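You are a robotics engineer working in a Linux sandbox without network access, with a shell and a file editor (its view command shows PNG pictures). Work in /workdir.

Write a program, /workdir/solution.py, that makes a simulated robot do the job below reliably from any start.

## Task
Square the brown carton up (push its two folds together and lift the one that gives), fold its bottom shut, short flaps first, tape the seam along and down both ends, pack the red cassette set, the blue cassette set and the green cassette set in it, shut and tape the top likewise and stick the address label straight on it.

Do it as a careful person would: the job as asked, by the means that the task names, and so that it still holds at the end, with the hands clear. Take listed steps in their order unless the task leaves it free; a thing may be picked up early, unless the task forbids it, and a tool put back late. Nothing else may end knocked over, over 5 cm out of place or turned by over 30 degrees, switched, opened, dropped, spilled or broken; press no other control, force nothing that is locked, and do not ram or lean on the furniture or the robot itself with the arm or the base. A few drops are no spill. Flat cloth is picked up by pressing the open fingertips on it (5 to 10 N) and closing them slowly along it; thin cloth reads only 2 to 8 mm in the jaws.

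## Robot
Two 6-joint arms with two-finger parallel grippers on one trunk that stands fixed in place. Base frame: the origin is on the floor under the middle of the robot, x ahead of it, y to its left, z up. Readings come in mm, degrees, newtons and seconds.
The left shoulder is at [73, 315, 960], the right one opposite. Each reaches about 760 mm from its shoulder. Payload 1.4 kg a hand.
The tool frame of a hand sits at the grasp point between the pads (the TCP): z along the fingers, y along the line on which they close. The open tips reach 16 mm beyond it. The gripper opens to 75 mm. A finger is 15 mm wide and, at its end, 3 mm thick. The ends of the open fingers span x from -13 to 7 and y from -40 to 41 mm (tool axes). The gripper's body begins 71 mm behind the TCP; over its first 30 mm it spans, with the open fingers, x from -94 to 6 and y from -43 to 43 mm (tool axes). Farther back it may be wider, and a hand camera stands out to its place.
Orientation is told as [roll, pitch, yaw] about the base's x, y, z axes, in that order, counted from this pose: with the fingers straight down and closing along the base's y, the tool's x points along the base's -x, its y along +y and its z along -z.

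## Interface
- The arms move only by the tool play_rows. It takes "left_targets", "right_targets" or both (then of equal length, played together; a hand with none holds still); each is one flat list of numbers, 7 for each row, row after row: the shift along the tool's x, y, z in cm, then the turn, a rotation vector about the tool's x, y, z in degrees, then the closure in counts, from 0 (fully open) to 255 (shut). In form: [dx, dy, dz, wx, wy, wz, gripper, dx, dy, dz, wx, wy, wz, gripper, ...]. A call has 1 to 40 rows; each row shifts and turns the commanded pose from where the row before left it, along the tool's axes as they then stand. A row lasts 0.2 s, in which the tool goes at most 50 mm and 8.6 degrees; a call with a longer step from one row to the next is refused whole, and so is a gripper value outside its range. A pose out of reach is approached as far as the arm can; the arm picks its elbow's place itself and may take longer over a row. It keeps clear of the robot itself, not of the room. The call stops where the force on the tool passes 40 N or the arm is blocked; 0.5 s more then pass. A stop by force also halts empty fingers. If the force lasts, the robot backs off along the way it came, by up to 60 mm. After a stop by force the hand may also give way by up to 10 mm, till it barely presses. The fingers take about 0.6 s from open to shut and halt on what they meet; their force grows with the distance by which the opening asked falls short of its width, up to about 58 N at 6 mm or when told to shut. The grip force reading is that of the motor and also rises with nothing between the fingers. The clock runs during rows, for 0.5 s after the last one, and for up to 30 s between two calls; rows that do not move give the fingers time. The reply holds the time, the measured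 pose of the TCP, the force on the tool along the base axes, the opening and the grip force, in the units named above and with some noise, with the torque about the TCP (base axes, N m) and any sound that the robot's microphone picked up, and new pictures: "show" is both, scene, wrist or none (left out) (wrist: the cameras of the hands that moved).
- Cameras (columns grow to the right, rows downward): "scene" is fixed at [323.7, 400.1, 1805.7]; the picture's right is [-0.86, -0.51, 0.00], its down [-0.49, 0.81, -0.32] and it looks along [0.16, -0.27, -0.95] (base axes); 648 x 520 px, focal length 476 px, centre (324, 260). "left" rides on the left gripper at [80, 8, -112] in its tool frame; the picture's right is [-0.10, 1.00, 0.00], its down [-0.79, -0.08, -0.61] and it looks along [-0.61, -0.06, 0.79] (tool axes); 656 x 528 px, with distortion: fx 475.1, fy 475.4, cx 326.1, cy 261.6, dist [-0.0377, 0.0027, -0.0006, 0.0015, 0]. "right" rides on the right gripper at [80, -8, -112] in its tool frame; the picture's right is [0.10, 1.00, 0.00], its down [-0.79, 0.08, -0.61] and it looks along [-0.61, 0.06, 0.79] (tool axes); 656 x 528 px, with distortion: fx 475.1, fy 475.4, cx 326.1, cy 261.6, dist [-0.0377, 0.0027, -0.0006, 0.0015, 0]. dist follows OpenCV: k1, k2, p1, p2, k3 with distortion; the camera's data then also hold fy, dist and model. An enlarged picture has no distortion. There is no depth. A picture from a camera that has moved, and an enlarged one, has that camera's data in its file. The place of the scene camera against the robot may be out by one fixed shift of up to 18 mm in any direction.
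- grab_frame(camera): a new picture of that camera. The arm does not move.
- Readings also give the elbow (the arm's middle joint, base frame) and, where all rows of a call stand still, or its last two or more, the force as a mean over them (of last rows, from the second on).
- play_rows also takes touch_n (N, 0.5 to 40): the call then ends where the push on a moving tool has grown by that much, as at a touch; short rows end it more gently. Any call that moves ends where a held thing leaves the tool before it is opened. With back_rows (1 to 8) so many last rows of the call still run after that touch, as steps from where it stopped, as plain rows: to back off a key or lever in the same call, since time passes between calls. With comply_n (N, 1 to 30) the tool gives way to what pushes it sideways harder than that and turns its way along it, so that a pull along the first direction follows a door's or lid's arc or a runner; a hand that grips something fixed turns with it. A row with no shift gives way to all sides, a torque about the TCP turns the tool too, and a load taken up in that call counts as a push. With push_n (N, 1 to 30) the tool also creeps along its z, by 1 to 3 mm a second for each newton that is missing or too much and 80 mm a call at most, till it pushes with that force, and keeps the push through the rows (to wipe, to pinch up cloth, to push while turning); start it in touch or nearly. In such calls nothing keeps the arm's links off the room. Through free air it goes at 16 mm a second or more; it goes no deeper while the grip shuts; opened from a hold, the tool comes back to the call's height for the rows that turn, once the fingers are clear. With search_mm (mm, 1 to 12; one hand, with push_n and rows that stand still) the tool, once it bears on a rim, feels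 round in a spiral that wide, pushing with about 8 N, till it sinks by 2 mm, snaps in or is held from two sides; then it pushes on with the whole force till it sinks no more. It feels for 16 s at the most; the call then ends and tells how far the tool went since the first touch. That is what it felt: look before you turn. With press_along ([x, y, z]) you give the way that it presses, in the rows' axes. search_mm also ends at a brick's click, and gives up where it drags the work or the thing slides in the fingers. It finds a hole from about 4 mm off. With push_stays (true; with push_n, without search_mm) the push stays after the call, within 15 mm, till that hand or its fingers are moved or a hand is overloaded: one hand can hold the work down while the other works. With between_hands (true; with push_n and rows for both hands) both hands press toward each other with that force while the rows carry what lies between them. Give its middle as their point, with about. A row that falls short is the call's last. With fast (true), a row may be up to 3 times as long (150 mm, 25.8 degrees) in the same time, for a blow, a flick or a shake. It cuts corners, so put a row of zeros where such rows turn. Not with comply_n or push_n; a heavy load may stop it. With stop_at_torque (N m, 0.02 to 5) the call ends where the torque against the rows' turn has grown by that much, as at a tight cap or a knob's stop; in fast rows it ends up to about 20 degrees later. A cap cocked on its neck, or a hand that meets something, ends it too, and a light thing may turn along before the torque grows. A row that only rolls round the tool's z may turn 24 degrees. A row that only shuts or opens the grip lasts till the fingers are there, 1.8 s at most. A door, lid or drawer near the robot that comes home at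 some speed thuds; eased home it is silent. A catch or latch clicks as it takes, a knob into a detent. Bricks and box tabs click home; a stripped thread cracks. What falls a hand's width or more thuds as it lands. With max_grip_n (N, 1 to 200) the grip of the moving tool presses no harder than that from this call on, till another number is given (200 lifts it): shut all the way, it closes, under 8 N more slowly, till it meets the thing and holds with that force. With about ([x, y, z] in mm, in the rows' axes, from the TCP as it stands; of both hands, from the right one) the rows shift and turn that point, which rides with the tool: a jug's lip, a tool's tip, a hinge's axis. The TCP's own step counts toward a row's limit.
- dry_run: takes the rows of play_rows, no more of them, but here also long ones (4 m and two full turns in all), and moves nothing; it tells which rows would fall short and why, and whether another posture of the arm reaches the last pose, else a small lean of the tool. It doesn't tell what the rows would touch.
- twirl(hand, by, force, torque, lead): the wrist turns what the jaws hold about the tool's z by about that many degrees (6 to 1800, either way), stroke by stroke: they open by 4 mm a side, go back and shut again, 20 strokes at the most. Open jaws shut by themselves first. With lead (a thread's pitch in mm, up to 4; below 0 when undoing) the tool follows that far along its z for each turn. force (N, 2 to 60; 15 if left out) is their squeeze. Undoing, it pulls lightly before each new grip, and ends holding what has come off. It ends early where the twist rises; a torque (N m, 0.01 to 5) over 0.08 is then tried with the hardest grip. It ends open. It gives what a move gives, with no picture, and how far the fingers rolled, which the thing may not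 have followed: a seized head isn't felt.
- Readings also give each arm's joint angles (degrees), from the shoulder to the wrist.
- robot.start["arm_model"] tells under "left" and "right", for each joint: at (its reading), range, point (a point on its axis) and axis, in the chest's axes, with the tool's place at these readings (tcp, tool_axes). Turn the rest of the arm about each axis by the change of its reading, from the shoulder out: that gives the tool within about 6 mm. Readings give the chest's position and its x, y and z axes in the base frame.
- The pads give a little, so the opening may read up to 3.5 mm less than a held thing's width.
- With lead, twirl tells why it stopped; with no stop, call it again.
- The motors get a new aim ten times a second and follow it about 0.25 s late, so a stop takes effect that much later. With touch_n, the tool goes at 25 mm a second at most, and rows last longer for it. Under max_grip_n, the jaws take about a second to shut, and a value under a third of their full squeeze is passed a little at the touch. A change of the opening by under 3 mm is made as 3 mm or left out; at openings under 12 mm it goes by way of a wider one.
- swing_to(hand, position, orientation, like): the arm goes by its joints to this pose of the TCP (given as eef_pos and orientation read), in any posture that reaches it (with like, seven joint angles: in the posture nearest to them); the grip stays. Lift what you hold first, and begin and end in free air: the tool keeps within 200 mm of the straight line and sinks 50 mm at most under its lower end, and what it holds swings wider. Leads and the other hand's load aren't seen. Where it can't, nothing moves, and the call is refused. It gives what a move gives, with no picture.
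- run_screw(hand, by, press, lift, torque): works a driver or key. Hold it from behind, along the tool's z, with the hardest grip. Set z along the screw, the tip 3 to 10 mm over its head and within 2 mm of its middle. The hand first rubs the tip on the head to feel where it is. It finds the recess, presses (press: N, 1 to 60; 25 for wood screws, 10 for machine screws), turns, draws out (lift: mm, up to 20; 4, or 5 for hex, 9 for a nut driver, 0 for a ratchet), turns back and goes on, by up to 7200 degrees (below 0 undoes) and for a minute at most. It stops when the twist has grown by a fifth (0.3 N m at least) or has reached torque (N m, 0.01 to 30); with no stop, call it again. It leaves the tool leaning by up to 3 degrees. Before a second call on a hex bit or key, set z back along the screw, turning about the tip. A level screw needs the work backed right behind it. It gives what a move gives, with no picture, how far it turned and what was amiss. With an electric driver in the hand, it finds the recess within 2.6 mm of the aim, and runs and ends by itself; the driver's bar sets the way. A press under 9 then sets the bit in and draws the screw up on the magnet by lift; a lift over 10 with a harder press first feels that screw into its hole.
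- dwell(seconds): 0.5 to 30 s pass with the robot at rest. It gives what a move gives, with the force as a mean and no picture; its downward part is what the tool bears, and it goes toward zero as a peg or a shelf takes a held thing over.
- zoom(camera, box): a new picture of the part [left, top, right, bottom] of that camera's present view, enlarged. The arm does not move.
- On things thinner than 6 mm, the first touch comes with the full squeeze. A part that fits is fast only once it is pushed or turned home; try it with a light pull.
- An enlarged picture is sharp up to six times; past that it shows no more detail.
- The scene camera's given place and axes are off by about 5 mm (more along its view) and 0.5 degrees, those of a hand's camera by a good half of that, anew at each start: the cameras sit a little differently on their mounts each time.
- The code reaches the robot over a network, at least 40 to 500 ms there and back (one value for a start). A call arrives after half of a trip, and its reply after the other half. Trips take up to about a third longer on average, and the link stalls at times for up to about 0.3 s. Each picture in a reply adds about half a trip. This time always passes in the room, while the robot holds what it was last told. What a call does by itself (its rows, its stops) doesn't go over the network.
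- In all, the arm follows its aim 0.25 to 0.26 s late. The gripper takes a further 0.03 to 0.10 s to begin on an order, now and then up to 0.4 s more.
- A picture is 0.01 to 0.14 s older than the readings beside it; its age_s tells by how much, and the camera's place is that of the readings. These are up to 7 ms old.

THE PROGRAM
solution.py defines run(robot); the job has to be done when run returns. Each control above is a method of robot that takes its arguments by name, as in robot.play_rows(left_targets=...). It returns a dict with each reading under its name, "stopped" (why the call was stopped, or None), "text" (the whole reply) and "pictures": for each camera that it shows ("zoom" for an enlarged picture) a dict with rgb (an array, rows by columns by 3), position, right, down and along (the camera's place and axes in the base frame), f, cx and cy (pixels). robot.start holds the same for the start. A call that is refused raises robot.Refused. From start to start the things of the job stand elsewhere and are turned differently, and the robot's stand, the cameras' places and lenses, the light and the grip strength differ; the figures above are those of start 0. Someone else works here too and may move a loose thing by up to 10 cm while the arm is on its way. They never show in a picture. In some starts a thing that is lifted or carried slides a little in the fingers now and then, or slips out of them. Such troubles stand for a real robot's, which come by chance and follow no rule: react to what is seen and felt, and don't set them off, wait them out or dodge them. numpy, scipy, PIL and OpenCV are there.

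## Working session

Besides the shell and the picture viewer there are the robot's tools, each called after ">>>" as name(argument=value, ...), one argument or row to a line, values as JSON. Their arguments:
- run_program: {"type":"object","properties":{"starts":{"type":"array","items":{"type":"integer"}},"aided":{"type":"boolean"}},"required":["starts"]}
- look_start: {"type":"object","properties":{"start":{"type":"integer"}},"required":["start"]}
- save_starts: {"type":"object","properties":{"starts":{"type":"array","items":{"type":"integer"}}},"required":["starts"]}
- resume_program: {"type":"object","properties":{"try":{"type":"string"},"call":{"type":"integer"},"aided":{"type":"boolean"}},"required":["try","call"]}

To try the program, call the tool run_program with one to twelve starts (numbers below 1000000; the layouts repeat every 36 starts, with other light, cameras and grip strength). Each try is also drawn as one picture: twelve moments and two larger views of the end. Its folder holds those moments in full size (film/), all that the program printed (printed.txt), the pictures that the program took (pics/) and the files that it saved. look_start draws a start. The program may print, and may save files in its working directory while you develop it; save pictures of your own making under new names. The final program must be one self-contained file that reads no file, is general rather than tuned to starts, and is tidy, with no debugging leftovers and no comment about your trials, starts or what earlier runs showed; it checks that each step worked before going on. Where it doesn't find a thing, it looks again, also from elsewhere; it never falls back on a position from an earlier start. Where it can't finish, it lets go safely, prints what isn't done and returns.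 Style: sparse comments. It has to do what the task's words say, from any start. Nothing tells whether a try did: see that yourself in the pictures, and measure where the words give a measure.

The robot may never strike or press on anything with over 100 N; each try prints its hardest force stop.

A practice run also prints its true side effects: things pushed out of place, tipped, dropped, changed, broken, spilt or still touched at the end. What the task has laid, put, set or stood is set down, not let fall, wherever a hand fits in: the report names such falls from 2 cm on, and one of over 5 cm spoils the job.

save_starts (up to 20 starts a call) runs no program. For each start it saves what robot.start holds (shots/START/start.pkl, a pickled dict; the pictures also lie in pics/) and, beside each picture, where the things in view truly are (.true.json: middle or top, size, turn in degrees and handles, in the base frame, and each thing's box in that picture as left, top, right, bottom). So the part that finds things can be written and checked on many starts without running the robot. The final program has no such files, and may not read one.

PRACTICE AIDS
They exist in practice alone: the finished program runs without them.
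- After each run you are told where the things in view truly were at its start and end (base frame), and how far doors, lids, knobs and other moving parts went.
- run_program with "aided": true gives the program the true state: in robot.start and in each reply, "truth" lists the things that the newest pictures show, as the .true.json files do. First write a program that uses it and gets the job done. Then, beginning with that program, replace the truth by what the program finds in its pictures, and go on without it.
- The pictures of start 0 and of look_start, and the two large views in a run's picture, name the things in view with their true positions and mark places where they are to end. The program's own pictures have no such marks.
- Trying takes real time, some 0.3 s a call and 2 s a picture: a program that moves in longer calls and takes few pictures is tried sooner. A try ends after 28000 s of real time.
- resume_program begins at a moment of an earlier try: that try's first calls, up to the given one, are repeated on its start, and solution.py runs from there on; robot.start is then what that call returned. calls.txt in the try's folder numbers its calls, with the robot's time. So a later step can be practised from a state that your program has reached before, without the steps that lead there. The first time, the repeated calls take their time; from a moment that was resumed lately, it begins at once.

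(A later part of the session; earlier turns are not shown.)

```bash
cd /workdir && cat src/find.py src/eyes.py src/bench.py src/carry.py
```

```text
LABEL = vec(76, 114)


def gun_parts(x, y, yaw):
    """The handle and the roll of the gun as it lies on its side."""
    at = lambda *local: vec(x, y, TABLE) + rot(Z, yaw) @ vec(*local)
    return [Block(at(-89.5, -20, 29), yaw, (130, 24, 32)), Block(at(35, 8, 29), yaw, (80, 80, 50))]


def label_sheet(x, y, yaw, height=75.0):
    return Block((x, y, TABLE + height), rot(Z, yaw) @ np.column_stack([Z, X, Y]), (0.2, *LABEL))


def find_table(views):
    """The table's near edge and its left and right ends."""
    grey = np.nan_to_num(plan_of(views, 'paper', 0)) > 0.5
    xs, ys = GROUND[:, 0, 0], GROUND[0, :, 1]
    near = np.argmax(grey[:, np.abs(ys) < 450].mean(1) > 0.25)
    ends = ys[ndimage.binary_opening(grey[near + 10:near + 70].mean(0) > 0.5, np.ones(15))]
    return xs[near] - CELL / 2, ends.max(), ends.min()


def inside(table, points, margin=(0, 0)):
    """How far the points lie within the table's edges, less a margin at its near edge and at its ends."""
    near, left, right = table
    return np.minimum(points[..., 0] - near - margin[0], np.minimum(left - points[..., 1], points[..., 1] - right) - margin[1])


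def find_leaflet(marks):
    marks = marks[(marks[:, 2] > TABLE + 85) & (marks[:, 0] > 540) & (np.abs(marks[:, 1]) < 600)]
    if len(marks) < 30:
        raise Trouble('the leaflet is not to be seen')
    feet = marks[:, :2] - np.outer(marks[:, 2] - TABLE, (0.577, 0))
    line = least_squares(lambda k: k[0] + k[1] * feet[:, 1] - feet[:, 0], (np.median(feet[:, 0]), 0), loss='cauchy', f_scale=4).x
    y = np.percentile(marks[np.abs(line[0] + line[1] * feet[:, 1] - feet[:, 0]) < 8, 1], (1, 99)).mean() - 18
    return easel((line[0] + line[1] * y, y), bearing((line[1], 1)), 470)


def find_flat(views, others=()):
    """The flat carton's (x, y, yaw) and how far it seems to lie over the table."""
    shape = lambda k: lying(*k[:3], lift=k[3]).plates()
    guesses = [(*(p[:2] - 70 * heading(p[2])[:2]), p[2], 0) for p in locate([(plan_of(views, 'card', 10, others), (340, 240))], count=2)]
    values = best_fit(shape, guesses, (7, 7, 2, 6), views, 'card', others, 12)
    if values is None:
        return None
    middle = vec(*values[:2], TABLE + values[3] + 11) + 70 * heading(values[2])

    def slots(yaw):
        lines = middle + np.array(list(itertools.product((-105, -85, -65, 65, 85, 105), range(-40, -19), (0,))))[:, (1, 0, 2)] @ rot(Z, yaw).T
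        tones, free = (np.concatenate([v.sample(image(v), lines.reshape(6, -1, 3)) for v in views])
                       for image in (lambda v: v.tones()[..., 1], lambda v: v.free))
        return np.mean((np.median(tones, 1) - tones.min(1))[free.min(1) > 0.9].tolist() or 0.2)

    yaw = wrap(max((values[2], values[2] + 180), key=slots))
    return best_fit(shape, [(*(middle - 70 * heading(yaw))[:2], yaw, values[3])], (2, 2, 1, 3), views, 'card', others, 12)


def find_gun(views, others=()):
    guesses = locate([(plan_of(views, 'red', 57, others), (62, 62), (35, 8)), (plan_of(views, 'red', 42, others), (130, 24), (-90, -20)),
                      (plan_of(views, 'tape', 53, others), (100, 100), (35, 8))], 360, 1, 0.3)
    return best_fit(lambda k: gun_parts(*k)[:1], guesses, (4, 4, 3), views, 'red', [*others, *(gun_parts(*g)[1] for g in guesses)], 4, least=0.4)


def find_label(views, table, others=()):
    """The label as it lies on its feeder."""
    dark = plan_of(views, 'dark', 72, others) * (inside(table, GROUND, (10, 70)) > 0), (120, 118), (0, 26)
    light = ndimage.grey_closing(np.nan_to_num(plan_of(views, 'paper', 75, others)), 3), LABEL
    guesses = [g for g in locate([dark, dark, light], 360, 8) if abs(wrap(g[2] + 90)) < 75]
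    return best_fit(lambda k: [label_sheet(*k)], guesses, (6, 6, 4), views, 'paper', others, 4)


def find_cassette(views, colour, others=(), masked=()):
    """A cassette set that stands on its long edge."""
    clear = np.all([b.distance(GROUND + Z * 30) > 0 for b in [TABLE_TOP, *masked]], 0)
    guesses = locate([(plan_of(views, colour, height, others) * clear, CASSETTE[:2]) for height in (70, 45)])
    return best_fit(lambda k: [cassette(*k)], [(*g, 0) for g in guesses], (8, 8, 5, 3), views, colour, others, 6)
def looking(side, target, azimuth, dip, distance, roll):
    """The hand's poses for which its camera, sighting that way, has the target in the free part of its picture."""
    s = -SIGN[side]
    mount = Rot.from_matrix(np.column_stack([vec(-0.1 * s, 1, 0), vec(-0.79, -0.08 * s, -0.61), vec(-0.61, -0.06 * s, 0.79)]))
    sight = rot(Z, azimuth) @ rot(Y, dip) @ np.column_stack([Y, Z, X])
    R = sight @ rot(Z, roll) @ rot(X, -12) @ mount.as_matrix().T
    return target - sight[..., 2] * distance[..., None] - R @ vec(80, 8 * s, -112), R


class Eyes:
    """Takes pictures and puts their cameras where they truly are."""

    def __init__(self, arms):
        self.a, self.robot = arms, arms.robot
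        self.error = {source: np.zeros(6) for source in ('scene', *SIDES)}
        self.white = dict.fromkeys(self.error, vec(150, 145, 130))
        self.whole = self.scene()

    def view(self, source, picture):
        view, a = View(picture, source), self.a
        p, R = (np.zeros(3), np.eye(3)) if source == 'scene' else a.told(source)
        view.mount = (view.p - p) @ R, R.T @ view.R
        view.arms = {s: (a.joints(s) - ZERO[s], a.opening(s), a.load[s]) for s in SIDES}
        return self.place(view)

    def place(self, view):
        error, source = self.error[view.source], view.source
        p, R = (np.zeros(3), np.eye(3)) if source == 'scene' else forward(source, view.arms[source][0] + ZERO[source])[:2]
        view.p, view.R = p + R @ (view.mount[0] + error[:3]), R @ view.mount[1] @ from_rotvec(error[3:])
        view.reset(self.white[source])
        for side, (q, width, load) in view.arms.items():
            for i, balls in enumerate(arm_solids(side, q + ZERO[side], width, load)):
                if side != source or i not in (1, 2, 4, 5):
                    view.hide(balls)
        return view

    def hand(self, side):
        self.a.reply = self.robot.dwell(seconds=0.5)
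        return self.view(side, self.robot.grab_frame(camera=side)['pictures'][side])

    def scene(self, middle=None, size=420.0):
        """The fixed camera's picture, enlarged round middle."""
        if middle is None:
            return self.view('scene', self.robot.grab_frame(camera='scene')['pictures']['scene'])
        whole = self.whole
        full = vec(*whole.rgb.shape[1::-1])
        half = full / 2 * np.clip(size * whole.K[0, 0] / norm(middle - whole.p) / full[1], 1 / 6, 0.99)
        centre = np.clip(whole.project(middle), half, full - half)
        box = [int(v) for v in (*(centre - half), *(centre + half))]
        return self.view('scene', self.robot.zoom(camera='scene', box=box)['pictures']['zoom'])

    def aim(self, side, target, blocks, azimuth, dip, distance, roll=0.0):
        """Brings a hand's camera to bear on the target, as nearly that way as the arm can."""
        a, noise = self.a, self.a.random.normal(size=(500, 4)) * np.linspace(0, 1.6, 500)[:, None]
        values = vec(azimuth, dip, distance, roll) + noise * (25, 12, 0.08 * distance, 60)
        p, R = looking(side, target, *values.T)
        good = np.flatnonzero(a.score(side, p[:, None], R[:, None], a.width(side), blocks, load=a.load[side]) > 11)
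        sight = Block((self.whole.p + target) / 2, frame(target - self.whole.p, X), (150, 150, norm(target - self.whole.p)))
        hides = gap(arm_balls(side, inverse(side, p[good], R[good])[0], 0), [sight]) < 0
        for i in good[np.argsort(norm(noise[good]) + 0.8 * hides)][:4]:
            try:
                a.travel(side, p[i], R[i], blocks)
                return
            except Trouble:
                continue

    def look(self, side, *sight, **options):
        self.aim(side, *sight, **options)
        return self.hand(side)

    def survey(self):
        """Looks at the leaflet and the table from many postures and corrects the models of arms and cameras.

        Returns the views of the table and the marks that were seen."""
        a, views, tables, middle = self.a, [], [], vec(780, -50, 890)
        room = [Block((600, 0, TABLE), 0, (1200, 2400, 190)), easel((570, 0), 90, 1200)]
        for side in SIDES:
            a.park(side, room)
        self.whole = self.scene()
        scenes = [self.whole] + [self.scene(vec(450, y, TABLE), 480) for y in (-380, 0, 380)]
        for rolls in ((-25, 25), (-130, -95, -60, -20, 20, 60, 95, 130), (-110, -40, 40, 110), (-80, 0, 80)):
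            for side in SIDES:
                s = SIGN[side]
                for roll in rolls:
                    azimuth, dip, distance = a.random.uniform((-5, 8, 330), (50, 50, 560))
                    views.append(self.look(side, middle, room, azimuth * s, dip, distance, roll))
                for x, y, azimuth in ((340, 40, 45), (520, 130, 20), (520, 480, -15), (330, 380, -10)) if len(rolls) == 8 else ():
                    tables.append(self.look(side, vec(x, -y * s, TABLE), room, azimuth * s, 72, 600))
                a.park(side, room)
            if len(rolls) == 2:
                middle = rough_middle(views, middle)
                scenes.append(self.scene(middle, 520))
                continue
            errors, marks, shares = calibrate(scenes, views + tables)
            if all(sum(n >= 15 for v, n in zip(views + tables, shares[1:]) if v.source == s) >= 8 for s in SIDES):
                break
        for source, error in errors.items():
            self.error[source] = error[:6]
        for side in SIDES:
            ZERO[side], FOOT[side] = errors[side][6:12], FOOT[side] + errors[side][12:]
        self.balance([self.place(v) for v in scenes + tables])
        a.resume()
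        return [self.place(v) for v in scenes + tables], marks

    def balance(self, views):
        """Takes each camera's white from the grey table."""
        points = GROUND[40:86:3, 80:250:3]
        for source in self.white:
            seen = np.concatenate([v.sample(v.rgb, points)[v.sample(v.free, points) > 0.9] for v in views if v.source == source])
            self.white[source] = np.median(seen[seen.min(1) > 0.75 * np.percentile(seen.min(1), 85)], 0)

    def shift(self, d, views):
        """Moves the origin of the whole model."""
        for side in SIDES:
            FOOT[side] = FOOT[side] + d
        self.error['scene'][:3] += d
        self.a.resume()
        for view in views:
            self.place(view)
ORDER = ('red', 'blue', 'green')
SIGHTS = ((0, 50, 430), (25, 68, 520), (-25, 38, 480), (0, 78, 600))


class Bench:
    """The robot and what it knows of the things on the table."""

    def __init__(self, robot):
        self.a = Arms(robot)
        self.e = Eyes(self.a)
        self.things = {}
        self.table = self.box = self.gun = self.label = self.spot = self.packing_spot = None

    def blocks(self, *without):
        return [TABLE_TOP] + [block for name, block in self.things.items() if name not in without]

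    def solids(self, *without):
        """What may stand between a camera and a thing."""
        return [Block(b.middle, b.axes, b.size * 0.85) for b in self.blocks(*without)[1:]]

    def set_box(self, box):
        self.box, self.things['carton'] = box, box.body()

    def set_gun(self, pose):
        self.gun, self.things['gun'] = pose, Block((*pose[:2], TABLE + 29), pose[2], (310, 128, 58))

    def set_label(self, pose):
        middle = vec(*pose[:2], TABLE + 38) + 14 * heading(pose[2] + 90)
        self.label, self.things['feeder'] = pose, Block(middle, pose[2], (122, 144, 76))

    def views(self, target, sides=SIDES, sight=SIGHTS[0], size=420.0):
        turn, dip, distance = sight
        for side in sides:
            self.e.aim(side, target, self.blocks(), bearing(target - FOOT[side]) + (10 + turn) * SIGN[side], dip, distance)
        return [self.e.hand(side) for side in sides] + [self.e.scene(target, size)]

    def search(self, name, find, target, sides=SIDES):
        """Looks toward the target from one place after another until find makes the thing out."""
        for turn, sight in enumerate(SIGHTS):
            found = find(self.views(target, sides, sight, 420 + 150 * turn))
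            if found is not None:
                return found
        raise Trouble(f'the {name} is not to be seen')

    def find_box(self, views, loose):
        """The opened carton; loose tells how far its place, its turn, its shear and its flaps may be out."""
        box, body, others = self.box, self.things['carton'], self.solids('carton')
        model = lambda k: box.but(middle=vec(*k[:2], box.middle[2]), axes=rot(Z, k[2]) @ box.axes, shear=k[3], folds=k[4:])
        fitted = lambda places: best_fit(lambda k: model(k).plates(), [(*p, box.shear, *box.folds) for p in places],
                                         np.repeat(loose, (2, 1, 1, 4)), views, 'card', others, 10, least=0.62)
        values = fitted([(*box.middle[:2], 0)])
        if values is None:
            level, top = np.flatnonzero(np.abs(body.axes[2]) < 0.5), 2 * (body.middle[2] - TABLE)
            places = locate([(plan_of(views, 'card', share * top, others), body.size[level]) for share in (0.1, 0.4, 0.7)], count=2)
            values = fitted([(*(p + box.middle - body.middle)[:2], wrap(p[2] - bearing(body.axes[:, level[0]]), 180)) for p in places])
        return None if values is None else model(values)

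    def see_box(self, loose=(6, 3, 0.5, 3), sides=SIDES):
        self.set_box(self.search('carton', lambda views: self.find_box(views, loose), self.box.middle, sides))
        spy(self, 'seen')
        return self.box

    def take_stock(self):
        views, marks = self.e.survey()
        self.table, self.things['leaflet'] = find_table(views), find_leaflet(marks)
        behind, room = self.solids(), Block((600, 0, TABLE), 0, (1200, 2400, 190))

        def found(name, find):
            for x, y in ((350, 300), (350, -300), (550, 450), (550, -450), (450, 0), (450, 0)):
                pose = find()
                if pose is not None:
                    return pose
                side = 'left' if y >= 0 else 'right'
                views.append(self.e.look(side, vec(x, y, TABLE), self.blocks() + [room], 0, 75, 560))
            raise Trouble(f'the {name} is not to be seen')

        flat = found('carton', lambda: find_flat(views, behind))
        self.set_gun(found('tape gun', lambda: find_gun(views, behind)))
        sets = [found(f'{c} cassette set', lambda: find_cassette(views, c, behind, self.blocks())) for c in ORDER]
        self.e.shift(-Z * np.mean([flat[3], np.median(sets, 0)[3] - 1]), views)
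        self.set_box(lying(*flat[:3]))
        self.set_label(found('label', lambda: find_label(views, self.table, behind)))
        self.things.update({c: cassette(*pose[:3]) for c, pose in zip(ORDER, sets)})
def cassette_grips(shifts=(0,)):
    """The tool's poses in a cassette set's frame."""
    grips = list(itertools.product(shifts, (0, -12, 12, -25, 25), (1, -1)))
    return (np.array([vec(shift, 0, 26) for shift, _, _ in grips]),
            np.array([frame(vec(sin(tilt), 0, -cos(tilt)), Y * flip) for _, tilt, flip in grips]))


def from_above(thing, grips, heights):
    ps = thing.middle + grips[0] @ thing.axes.T
    return ps[:, None] + np.outer(heights, Z), repeated(thing.axes @ grips[1], len(heights))


def cassette_again(b, colour, views):
    """Where a cassette set stands now, first sought where it stood."""
    old, others = b.things[colour], b.solids(colour)
    guess = *old.middle[:2], bearing(old.axes[:, 0]), 0
    pose = best_fit(lambda k: [cassette(*k)], [guess], (5, 5, 4, 1), views, colour, others, 6, least=0.65)
    return find_cassette(views, colour, others, [b.things['gun'], b.things['leaflet']]) if pose is None else pose


def pick_cassette(b, colour, goals, obstacles, shifts):
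    """Grips a cassette set so that it can be set down at one of the goals; returns that goal and the grip."""
    a, grips = b.a, cassette_grips(shifts)
    awkward = 6 * np.abs(grips[1][:, 0, 2]) + np.abs(grips[0][:, 0]) / 6
    putting = np.array([a.score('left', *from_above(g, grips, (0, 30, 70, 125)), 46, obstacles, other=False) for g in goals])
    for _ in range(5):
        thing, around = b.things[colour], b.blocks(colour)
        taking = a.score('left', *from_above(thing, grips, (0, 30, 70)), 62, around, other=False)
        table = np.minimum(np.minimum(taking, putting), 9) * 3 - awkward - 0.1 * np.arange(len(goals))[:, None]
        g, k = np.unravel_index(np.argmax(table), table.shape)
        note('pick', colour, g, grips[0][k], grips[1][k][:, 2], taking[k], putting[g, k])
        if min(taking[k], putting[g, k]) < -2:
            raise Trouble(f'the {colour} cassette set is out of reach')
        grip = grips[0][k], grips[1][k]
        p, R = thing.middle + thing.axes @ grip[0], thing.axes @ grip[1]
        a.closure['left'] = counts(62)
        a.reach('left', p + Z * 70, R, b.blocks())
        pose = cassette_again(b, colour, [b.e.hand('left'), b.e.scene(thing.middle, 380)])
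        if pose is None:
            pose = b.search(f'{colour} cassette set', lambda views: cassette_again(b, colour, views), thing.middle, ['left'])
            b.things[colour] = cassette(*pose[:3])
            continue
        now = b.things[colour] = cassette(*pose[:2], bearing(thing.axes[:, 0]) + wrap(pose[2] - bearing(thing.axes[:, 0]), 180))
        if norm(now.middle - thing.middle) > 12 or now.axes[:, 0] @ thing.axes[:, 0] < cos(10):
            continue
        p, R = now.middle + now.axes @ grip[0], now.axes @ grip[1]
        a.move('left', p + Z * 40, R)
        if not a.move('left', p, speed=12) and 30 < a.grip('left', 0, max_grip_n=35) < 42:
            centres = (np.array(list(itertools.product((-40, 0, 40), (0,), (-18, 18)))) - grip[0]) @ grip[1]
            a.hold('left', np.column_stack([centres, np.full(6, 24)]), 1.7, -grip[0] @ grip[1])
            return goals[g], grip
        a.grip('left', 62)
        a.move('left', p + Z * 70, R)
    raise Trouble(f'the {colour} cassette set could not be gripped')


def stage(b, colour, zones):
    """Sets a cassette set down outside the zones."""
    a, old = b.a, b.things[colour]
    places = [cassette(x, y, yaw) for x in np.arange(b.table[0] + 50, 660, 25) for y in np.arange(50, 700, 25) for yaw in range(0, 360, 45)]
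    outlines = np.array([outline(p) for p in places])
    free = ((gap(outlines, zones) > 0) & (gap(outlines, b.blocks(colour)[1:]) > 48) & (inside(b.table, outlines, (25, 40)).min(-1) > 0)
            & (np.abs(norm(outlines.mean(1)[:, :2] - FOOT['left'][:2]) - 385) < 105))
    places = sorted((p for p, ok in zip(places, free) if ok), key=lambda p: norm(p.middle - old.middle) - 30 * p.axes[0] @ old.axes[0])
    if not places:
        raise Trouble(f'there is no room for the {colour} cassette set')
    for _ in range(4):
        goal, grip = pick_cassette(b, colour, places[:25], b.blocks(colour), (0,))
        p, R = goal.middle + goal.axes @ grip[0], goal.axes @ grip[1]
        if not (a.shift('left', Z * 30) or a.travel('left', p + Z * 30, R, b.blocks(colour)) or a.opening('left') < 25):
            a.move('left', p - Z, speed=6)
            b.things[colour] = goal
        else:
            b.things[colour] = cassette(*a.point('left')[:2], bearing(a.pose('left')[1][:, 0]))
        a.hold('left', None)
        a.grip('left', 60)
        a.shift('left', Z * 70)
        if b.things[colour] is goal:
            return
        b.things[colour] = cassette(*b.search(f'{colour} cassette set', lambda v: cassette_again(b, colour, v), b.things[colour].middle, ['left'])[:3])
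    raise Trouble(f'the {colour} cassette set keeps slipping')
```

```bash
cd /workdir && cat src/flat.py src/erect.py
```

```text
def flat_point(pose, along, across, height=0.0):
    """A point by its distance from the flat carton's left fold, from the middle of its walls and from the table."""
    local = np.stack(np.broadcast_arrays(np.subtract(along, 100), across, height), -1)
    return vec(*pose[:2], TABLE) + local @ rot(Z, pose[2]).T


def flat_pose(box):
    return vec(*(box.wall((1, -1))[0][:2]), bearing(box.axes[:, 0]))


def parting_plan(a, pose, blocks):
    """The left hand on the lowest flap's ledge and the right hand raising the right fold a little: score and paths."""
    yaw, angles = pose[2], np.arange(4, 32, 3)
    radius = np.interp(angles, (2, 30), (133, 125))
    tips = flat_point(pose, 200 + radius * cos(angles) + 4 * sin(angles), -15, radius * sin(angles) - 4 * cos(angles) - 1)
    azimuth, roll = np.array(list(itertools.product((-30, -15, -45, 0), (70, -90))), float).T
    Rs = repeated(hand(yaw + 180 + azimuth, 45, roll), len(angles))
    ends = np.r_[flat_point(pose, 365, -15, (6, 40)), tips[-1:]] - Rs[:, :3] @ TIP
    score = a.score('right', ends, Rs[:, :3], 0, blocks[1:], blocks[:1], other=False)
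    plans = {'right': (np.minimum(score, 10) - np.abs(azimuth + 30) / 20 - (roll < 0), tips - Rs @ TIP, Rs)}
    Rs = repeated(hands([yaw + 90], [19], (90, -90)), len(angles))
    ps = flat_point(pose, 112, np.linspace(-135, -110, len(angles)), 4) - Rs @ TIP
    plans['left'] = a.score('left', ps, Rs, 0, blocks[1:], blocks[:1], other=False), ps, Rs
    return a.pair(plans)


def pushing_plan(a, pose, shear, blocks):
    """A fingertip against each fold while the right one rises, till the walls are well past square."""
    u, angles = heading(pose[2]), np.r_[np.linspace(shear, 60, 13), np.arange(65, 123, 5)]
    late = np.clip((angles - 60) / 30, 0, 1)
    radius = 140 - 15 * late
    tips = {'left': flat_point(pose, np.full(len(angles), -6), 0, 4),
            'right': flat_point(pose, 208 + radius * cos(angles), 0, radius * sin(angles) + np.maximum(14 * late - 10, 6 - radius * sin(angles)))}
    leans = {'left': np.interp(angles, (45, 120), (18, 58)), 'right': np.interp(angles, (75, 120), (0, -25))}
    tilt, roll = np.array(list(itertools.product((0, -10, -20, 10), (90, -90))), float).T[..., None]
    plans = {}
    for side in SIDES:
        Rs = rot(u, -tilt * (side == 'right')) @ hand(pose[2], leans[side], roll)
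        ps = tips[side] - Rs @ TIP
        plans[side] = a.score(side, ps[:, ::4], Rs[:, ::4], 0, blocks[1:], blocks[:1], other=False) - np.abs(tilt[:, 0]) / 10, ps, Rs
    return *a.pair(plans), angles


def swept(pose):
    """The room that the flat carton takes at a pose and while it is opened there."""
    return [Block(flat_point(pose, 130, 0, 40), pose[2], (430, 250, 80)), Block(flat_point(pose, 115, -160, 40), pose[2], (200, 120, 80))]


def opening_place(b):
    """The pose at which the flat carton is best opened and stood up."""
    now, fixed = flat_pose(b.box), b.blocks('carton', *ORDER)
    poses = [now] + [vec(x, y, yaw) for x in range(420, 541, 30) for y in range(-60, 301, 30) for yaw in (-90, -75, -105, -60, -120)]
    cost = lambda p: norm(p[:2] - (465, 70)) / 60 + abs(p[2] + 90) / 15 + (p is not now) * (2 + norm(p - now) / 150)
    best = -np.inf, now
    for pose in sorted(poses, key=cost):
        margin = 0 if pose is now else 14
        if gap(outline(swept(pose)[0]), fixed[1:]) < margin + 5 or inside(b.table, flat_point(pose, (0, 115, 340), (-100, -145, -100))).min() < margin:
            continue
        score = min(parting_plan(b.a, pose, fixed)[0], pushing_plan(b.a, pose, 12, fixed)[0])
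        if score > best[0]:
            score = min(score, standing_plan(b.a, lying(*pose, 65), b.spot, fixed)[0])
            best = max(best, (score, pose), key=lambda option: option[0])
        if score > 5 + margin / 7:
            break
    return best[1]


def slide_track(b, goal, blocks):
    """Poses along which the flat carton can slide to the goal."""
    now, random = flat_pose(b.box), np.random.default_rng(0)
    goal = vec(*goal[:2], now[2] + wrap(goal[2] - now[2]))
    rim = outline(Block((70, 0, TABLE + 10), 0, (340, 240, 0)), 25)[:, :3]

    def clear(poses):
        points = np.pad(poses[:, None, :2], ((0, 0), (0, 0), (0, 1))) + rim @ np.swapaxes(rot(Z, poses[:, 2]), 1, 2)
        return np.minimum(gap(np.pad(points, ((0, 0), (0, 0), (0, 1))), blocks), inside(b.table, points.mean(1), (100, 150)))

    ends, options = clear(np.array([now, goal])), []
    for attempt in range(300):
        between = now + (goal - now) * random.uniform(0.2, 0.8, 3) + random.normal(0, (40, 70, 8)) if attempt else (now + goal) / 2
        legs = [np.linspace(p, q, int(max(norm(q[:2] - p[:2]) / 12, abs(q[2] - p[2]) / 3)) + 2) for p, q in ((now, between), (between, goal))]
        track = np.concatenate([legs[0], legs[1][1:]])
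        need = np.minimum(22, (ends + 1.5 * np.abs(np.arange(len(track))[:, None] - (0, len(track) - 1))).min(1))
        options.append((len(track) + 5 * max(0, (need - clear(track)).max() - 1), attempt, track))
    return min(options)[2]


def slide(b, track):
    """Presses on the flat carton with both hands and moves it along the track."""
    a, plans, turn = b.a, {}, -track[len(track) // 2, 2]
    for side in SIDES:
        Rs = repeated(hands(range(-90, 91, 30), (8, 25, 42), range(-90, 91, 45)), len(track))
        points = [np.clip(170 * heading(turn - 90 * SIGN[side] + d), (-140, -95, 0), (140, 95, 0)) * f for d in (0, -30, 30) for f in (1, 0.7)]
        tips = np.array([[flat_point(pose, 170 + x, y, 11) for pose in track] for x, y, _ in points])
        ps, Rs = (tips[:, None] - Rs @ TIP).reshape(-1, len(track), 3), np.tile(Rs, (len(points), 1, 1, 1))
        step = -max(1, len(track) // 3)
        score = np.minimum(a.score(side, ps[:, ::step], Rs[:, ::step], 0, b.blocks('carton'), other=False), 7)
        on_table = np.repeat(inside(b.table, tips).min(1) > 20, len(ps) // len(points))
        plans[side] = score - 20 * ~on_table - 4 * Rs[:, 0, 2, 2] + np.repeat(norm(points) / 60, len(ps) // len(points)), ps, Rs
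    score, plans = a.pair(plans, count=60)
    note('slide', score, track[0], track[-1])
    a.closure = dict.fromkeys(SIDES, 255)
    height = WIDTH * sin(b.box.shear)
    a.travel_both({s: (ps[0] + Z * (20 + height), Rs[0]) for s, (ps, Rs) in plans.items()}, b.blocks())
    if carton_moved(b):
        return
    paths = {}
    for side, (ps, Rs) in plans.items():
        a.shift(side, -Z * (8 + height), speed=15)
        touch = a.feel(side, -Z, 30)
        drop = Z * (touch - ps[0] - Rs[0] @ TIP)[2] if touch is not None else 0
        paths[side] = [braced(side, p + drop, R, -Z * 8) for p, R in zip(ps, Rs)]
        a.move(side, *paths[side][0], speed=5)
    a.play({s: path + path[-1:] for s, path in paths.items()})
    a.play({s: glide(a.aim[s], (ps[-1] + Z * 45, Rs[-1]), 12) for s, (ps, Rs) in plans.items()})
    b.set_box(lying(*track[-1], b.box.shear))


def see_lying(b, *shears):
    """Finds the lying carton again; its walls may stand at any of these angles."""
    pose, others = flat_pose(b.box), b.solids('carton')

    def find(views):
        fitted = lambda guesses: best_fit(lambda k: lying(*k).plates(), guesses, (10, 10, 4, 5), views, 'card', others, 10, least=0.72)
        found, guesses = fitted([(*pose, shear) for shear in shears]), []
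        for shear in shears if found is None else ():
            for x, y, yaw in locate([(plan_of(views, 'card', 10 + 70 * sin(shear), others), (200 + 140 * cos(shear), 240))], count=1):
                yaw = pose[2] + wrap(yaw - pose[2], 180)
                guesses.append((*(vec(x, y, 0) - 70 * cos(shear) * heading(yaw))[:2], yaw, shear))
        return fitted(guesses) if guesses else found

    found = b.search('carton', find, b.box.middle)
    b.set_box(lying(*found[:3], max(found[3], 2)))
    spy(b, 'seen')


def carton_moved(b):
    """With the hands about to touch the lying carton: whether it is no longer where it was seen."""
    views, pose = [b.e.hand(s) for s in SIDES] + [b.e.scene(b.box.middle, 520)], flat_pose(b.box)
    now, support, length = fit(lambda k: lying(*k, b.box.shear).plates(), pose, (4, 4, 1.5), views, 'card', b.solids('carton'), 10)
    note('moved?', now - pose, support, length)
    if length > 100 and (support < 0.6 or norm(now - pose) > 8):
        b.a.play({s: glide(b.a.aim[s], (b.a.aim[s][0] + Z * 40, b.a.aim[s][1])) for s in SIDES})
        return True
    return False


def bring_carton(b):
    """Clears the cassette sets away and slides the flat carton to where it can be opened."""
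    for _ in range(7):
        goal = opening_place(b)
        track = slide_track(b, goal, b.blocks('carton', *ORDER)[1:])
        zones = swept(goal) + [Block(flat_point(p, 170, 0, 40), p[2], (385, 285, 80)) for p in track[1:]]
        zones += [Block(s.middle, yaw, (560, 232, 400)) for s in (b.spot, b.packing_spot) for yaw in (0, 45, 90, 135)]
        in_way = sorted((c for c in ORDER if gap(outline(b.things[c]), zones) < -12), key=lambda c: -b.things[c].middle[1])
        note('bring', flat_pose(b.box), goal, len(track), in_way)
        if in_way:
            b.a.park('right', b.blocks())
        for colour in in_way:
            stage(b, colour, zones)
        if norm(track[-1] - track[0]) > 1:
            slide(b, track[np.abs(track[:, 2] - track[0, 2]) <= 62])
        elif not in_way:
            return
        see_lying(b, b.box.shear, 2)
    raise Trouble('the carton does not get to where it can be opened')


def touch_table(a, side):
    """Lowers a fingertip onto the table; returns the height at which it reads there."""
    a.shift(side, -Z * (a.point(side)[2] - TABLE - 15), speed=15)
    touch = a.feel(side, -Z, 32, step=4)
    if touch is None:
        raise Trouble('the table is not where it was seen')
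    a.move(side, touch + Z * 7 - a.aim[side][1] @ TIP, speed=6)
    return touch[2] - TABLE


def find_ledge(a, pose, R):
    """Slides the left fingertip in over the lowest flap, which stands out a little, and sets it down there."""
    level, height = touch_table(a, 'left'), 6.3
    for attempt in range(5):
        for across in (-135, -123, -117, -112 + 2 * attempt):
            tip = flat_point(pose, 112, across, level + height)
            a.move('left', tip - R @ TIP + a.lag('left') * (across > -130), speed=5)
            a.settle('left', tip, within=0.7, mask=Z)
        tip = a.feel('left', -Z, 15, step=3)
        landing = 0 if tip is None else tip[2] - TABLE - level
        note('ledge', level, height, landing, (a.point('left') - flat_point(pose, 112, 0)) @ rot(Z, pose[2]))
        if 1.5 < landing < 5.5:
            return tip
        height += 1.2 * np.sign(3.5 - landing)
        a.shift('left', Z * 12, speed=6)
    return None


def part_layers(b):
    """Flat, the folds take more push than these arms have: holds the lowest flap down and raises the right fold a little."""
    a, pose = b.a, flat_pose(b.box)
    score, plans = parting_plan(a, pose, b.blocks('carton'))
    lean, (ps, Rs), u = plans['left'][1][0], plans['right'], heading(pose[2])
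    note('part', score, Rs[0][:, 2], lean[:, 2])
    a.closure = dict.fromkeys(SIDES, 255)
    a.travel_both({'left': (flat_point(pose, 112, -135, 35) - lean @ TIP, lean), 'right': (flat_point(pose, 365, -15, 35) - Rs[0] @ TIP, Rs[0])}, b.blocks())
    if carton_moved(b):
        return
    for side in SIDES:
        a.level(side)
    level, tip = touch_table(a, 'right'), find_ledge(a, pose, lean)
    if tip is not None:
        a.move('left', *braced('left', tip + Z * 2 - lean @ TIP, lean, -Z * 13), speed=3)
        low = flat_point(pose, 352, -15, level + 1)
        a.move('right', low - Rs[0] @ TIP, speed=6)
        a.settle('right', low)
        trim = a.lag('right') + Z * (level + 1)
        a.shift('right', u * -20, speed=5)
        note('under', level, (a.point('right') - flat_point(pose, 0, 0)) @ rot(Z, pose[2]), (a.point('left') - flat_point(pose, 112, 0)) @ rot(Z, pose[2]))
        path = [(p + trim, R) for p, R in zip(ps, Rs)]
        a.play({'right': path + path[-1:] * 10})
        spy(b, 'lifted')
        a.play({'right': path[:2:-1] + [(path[3][0] + u * 30, Rs[0])]})
        a.move('left', tip + Z * 5 - heading(pose[2] + 90) * 6 - lean @ TIP, lean, speed=4)
    a.play({s: glide(a.aim[s], (a.aim[s][0] - a.aim[s][1][:, 2] * 50, a.aim[s][1])) for s in SIDES})


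def push_folds(b):
    """Pushes the two folds together and lifts the right one as it gives."""
    a, pose = b.a, flat_pose(b.box)
    score, plans, angles = pushing_plan(a, pose, b.box.shear, b.blocks('carton'))
    note('push', score, [Rs[0][:, 2] for _, Rs in plans.values()])
    inward = {s: heading(pose[2]) * -SIGN[s] for s in SIDES}
    a.closure = dict.fromkeys(SIDES, 255)
    a.travel_both({s: (ps[0] - inward[s] * 22 + Z * 30, Rs[0]) for s, (ps, Rs) in plans.items()}, b.blocks())
    if carton_moved(b):
        return
    a.level('left')
    lift = {'left': Z * (touch_table(a, 'left') - 4), 'right': Z * 3}
    a.play({s: glide(a.aim[s], (ps[0] - inward[s] * 15 + lift[s], Rs[0]), 8) for s, (ps, Rs) in plans.items()})
    pushes = np.minimum(7, 1.8 / sin(np.minimum(angles, 90)))
    paths = {s: [braced(s, p + lift[s], R, inward[s] * f - Z * 2 * (s == 'left')) for p, R, f in zip(ps, Rs, pushes)] for s, (ps, Rs) in plans.items()}
    a.play({s: glide(a.aim[s], path[0], 4) for s, path in paths.items()})
    spy(b, 'squeezed')
    a.play({s: path[:6] for s, path in paths.items()})
    spy(b, 'rising')
    a.play({s: path[6:14] for s, path in paths.items()})
    spy(b, 'rising')
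    a.play({s: path[14:] + path[-1:] * 10 for s, path in paths.items()})
    spy(b, 'over')
    ps, Rs = plans['right']
    a.play({'right': list(zip(ps, Rs))[:10:-2] + [(ps[10] + Z * 50 - inward['right'] * 20, Rs[10])]})
    a.shift('left', Z * 30 - inward['left'] * 30)


def open_carton(b):
    """Opens the flat carton into a tube that lies on its front wall."""
    see_lying(b, 2)
    for _ in range(7):
        bring_carton(b)
        pose, before = flat_pose(b.box), b.box.shear
        if before < 7:
            part_layers(b)
            see_lying(b, 12, 2)
        else:
            push_folds(b)
            b.things['carton'] = Block(flat_point(pose, 130, 0, 75), pose[2], (280, 250, 150))
            see_lying(b, 62, 45, 25, before)
        if b.box.shear > 42:
            return
    raise Trouble('the carton does not open')
def approach(ps, Rs, backs=(60, 30, 0)):
    """The poses by which the hand comes in along its fingers to the first pose of each path."""
    return ps[:, :1] - np.outer(backs, (1, 1, 1)) * Rs[:, :1, :, 2], repeated(Rs[:, 0], len(backs))


def best_path(plan):
    return [x[np.argmax(plan[0])] for x in plan]


def standing_plan(a, box, spot, blocks):
    """Score, path and hand for pinching the lying carton's upper bottom flap, turning it up and taking it over spot."""
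    flap, t, options = (1, 1), np.linspace(0, 1, 25), []
    pitch, on = np.minimum(90, 144 * t), np.clip(1.5 * t - 0.4, 0, 1)
    middles = box.middle + np.outer(on, spot.middle - box.middle)
    middles[:, 2] = TABLE + 74 * cos(pitch) + 120 * sin(pitch) + np.minimum(25, 100 * t)
    along, lean, roll = np.array(list(itertools.product((-50, -25, 0, 25, 50), range(-50, 51, 10), (90, -90))), float).T
    for side, bend in itertools.product(SIDES, (25, 35)):
        swing = wrap(bearing(spot.axes[:, 0]) - bearing(box.axes[:, 0]) + 90 + 90 * SIGN[side])
        track = [box.but(middle=m, axes=R) for m, R in zip(middles, rot(Z, swing * on) @ rot(box.axes[:, 0], -pitch) @ box.axes)]
        bends = np.minimum(0, pitch - bend)
        ps = np.stack([c.on_flap(flap, angle, 44, along) for c, angle in zip(track, bends)], 1)
        Rs = np.array([c.flap_axes(flap, angle) for c, angle in zip(track, bends)]) @ (rot(X, 180 + lean) @ rot(Z, roll))[:, None]
        score = np.minimum(a.score(side, ps[:, ::3], Rs[:, ::3], 10, blocks, other=False),
                           a.score(side, *approach(ps, Rs), 75, blocks + [box.flap(f) for f in FLAPS if f != flap], other=False) + 3)
        options.append((*best_path((np.minimum(score, 10) - np.abs(along) / 25 - bend / 10 + 2.5, ps, Rs)), side))
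    return max(options, key=lambda option: option[0])


def stand_up(b):
    """Stands the tube on its top flaps at the work spot."""
    a, box = b.a, b.box
    score, ps, Rs, side = standing_plan(a, box, b.spot, b.blocks('carton'))
    note('stand', score, side, ps[0], Rs[0][:, 2])
    a.park(OTHER[side], b.blocks())
    a.closure[side] = 0
    a.travel(side, ps[0] - Rs[0][:, 2] * 70, Rs[0], b.blocks())
    a.move(side, ps[0], Rs[0], speed=15)
    a.grip(side, 0, max_grip_n=30)
    spy(b, 'pinched')
    a.play({side: [pose for i in range(len(ps) - 1) for pose in glide((ps[i], Rs[i]), (ps[i + 1], Rs[i + 1]))]})
    spy(b, 'turned')
    a.shift(side, -Z * 27, speed=4)
    spy(b, 'lowered')
    a.grip(side, 40)
    a.shift(side, -Rs[-1][:, 2] * 60)
    b.set_box(b.spot.but(shear=box.shear - 4))
    b.see_box((12, 6, 7, 6))


def squaring_plan(a, box, goal, far, blocks):
    """Both hands on the long flaps: they take the tube to the goal and shear it to far and back to square."""
    track = [box] + [box.but(middle=p, axes=R) for p, R in glide((box.middle, box.axes), (goal.middle, goal.axes), 15, 4)]
    if far:
        track += [track[-1].but(shear=angle) for angle in (*np.linspace(box.shear, far, 13)[1:], *np.linspace(far, 90, 11))]
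    along, lean, roll = np.array(list(itertools.product((-50, -25, 0, 25, 50), range(-50, 51, 10), (90, -90))), float).T
    plans = {}
    for side, flap in zip(SIDES, LONG):
        bends = np.r_[box.folds[FLAPS.index(flap)], np.zeros(len(track) - 1)]
        ps = np.stack([c.on_flap(flap, angle, 46, along) for c, angle in zip(track, bends)], 1)
        Rs = np.array([c.flap_axes(flap, angle) for c, angle in zip(track, bends)]) @ (rot(X, 180 + lean) @ rot(Z, roll))[:, None]
        score = np.minimum(a.score(side, ps[:, ::3], Rs[:, ::3], 10, blocks, other=False),
                           a.score(side, *approach(ps, Rs), 50, blocks + [box.flap(f) for f in SHORT], other=False))
        plans[side] = score - np.abs(along) / 50, ps, Rs
    return a.pair(plans, (10, 10))


def square(b):
    """Works the standing tube's creases until it stays square, at the work spot."""
    a, over = b.a, {1: 140.0, -1: 46.0}
    for _ in range(5):
        box = b.box
        way = 1 if box.shear < 90 else -1
        off = abs(box.shear - 90) > 3.2
        if not off and at_spot(b):
            return
        score, plans = squaring_plan(a, box, b.spot, over[way] if off else None, b.blocks('carton'))
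        note('square', score, box.shear, over[way])
        a.closure = dict.fromkeys(SIDES, counts(50))
        a.travel_both({s: (ps[0] - Rs[0][:, 2] * 65, Rs[0]) for s, (ps, Rs) in plans.items()}, b.blocks())
        a.play({s: glide(a.aim[s], (ps[0], Rs[0]), 15) + [(ps[0], Rs[0], 255)] for s, (ps, Rs) in plans.items()}, max_grip_n=30)
        a.play({s: list(zip(ps, Rs)) for s, (ps, Rs) in plans.items()})
        a.play({s: [(ps[-1], Rs[-1], counts(36))] + glide(a.aim[s], (ps[-1] - Rs[-1][:, 2] * 65, Rs[-1]), 15) for s, (ps, Rs) in plans.items()})
        b.set_box(b.spot.but(shear=90 if off else box.shear))
        over[way] += off * np.clip(90 - b.see_box((6, 4, 6, 4)).shear, -10, 10)
    if abs(b.box.shear - 90) > 8:
        raise Trouble('the carton does not stay square')


def at_spot(b):
    return norm((b.box.middle - b.spot.middle)[:2]) < 14 and b.box.axes[:, 0] @ b.spot.axes[:, 0] > cos(6)
```

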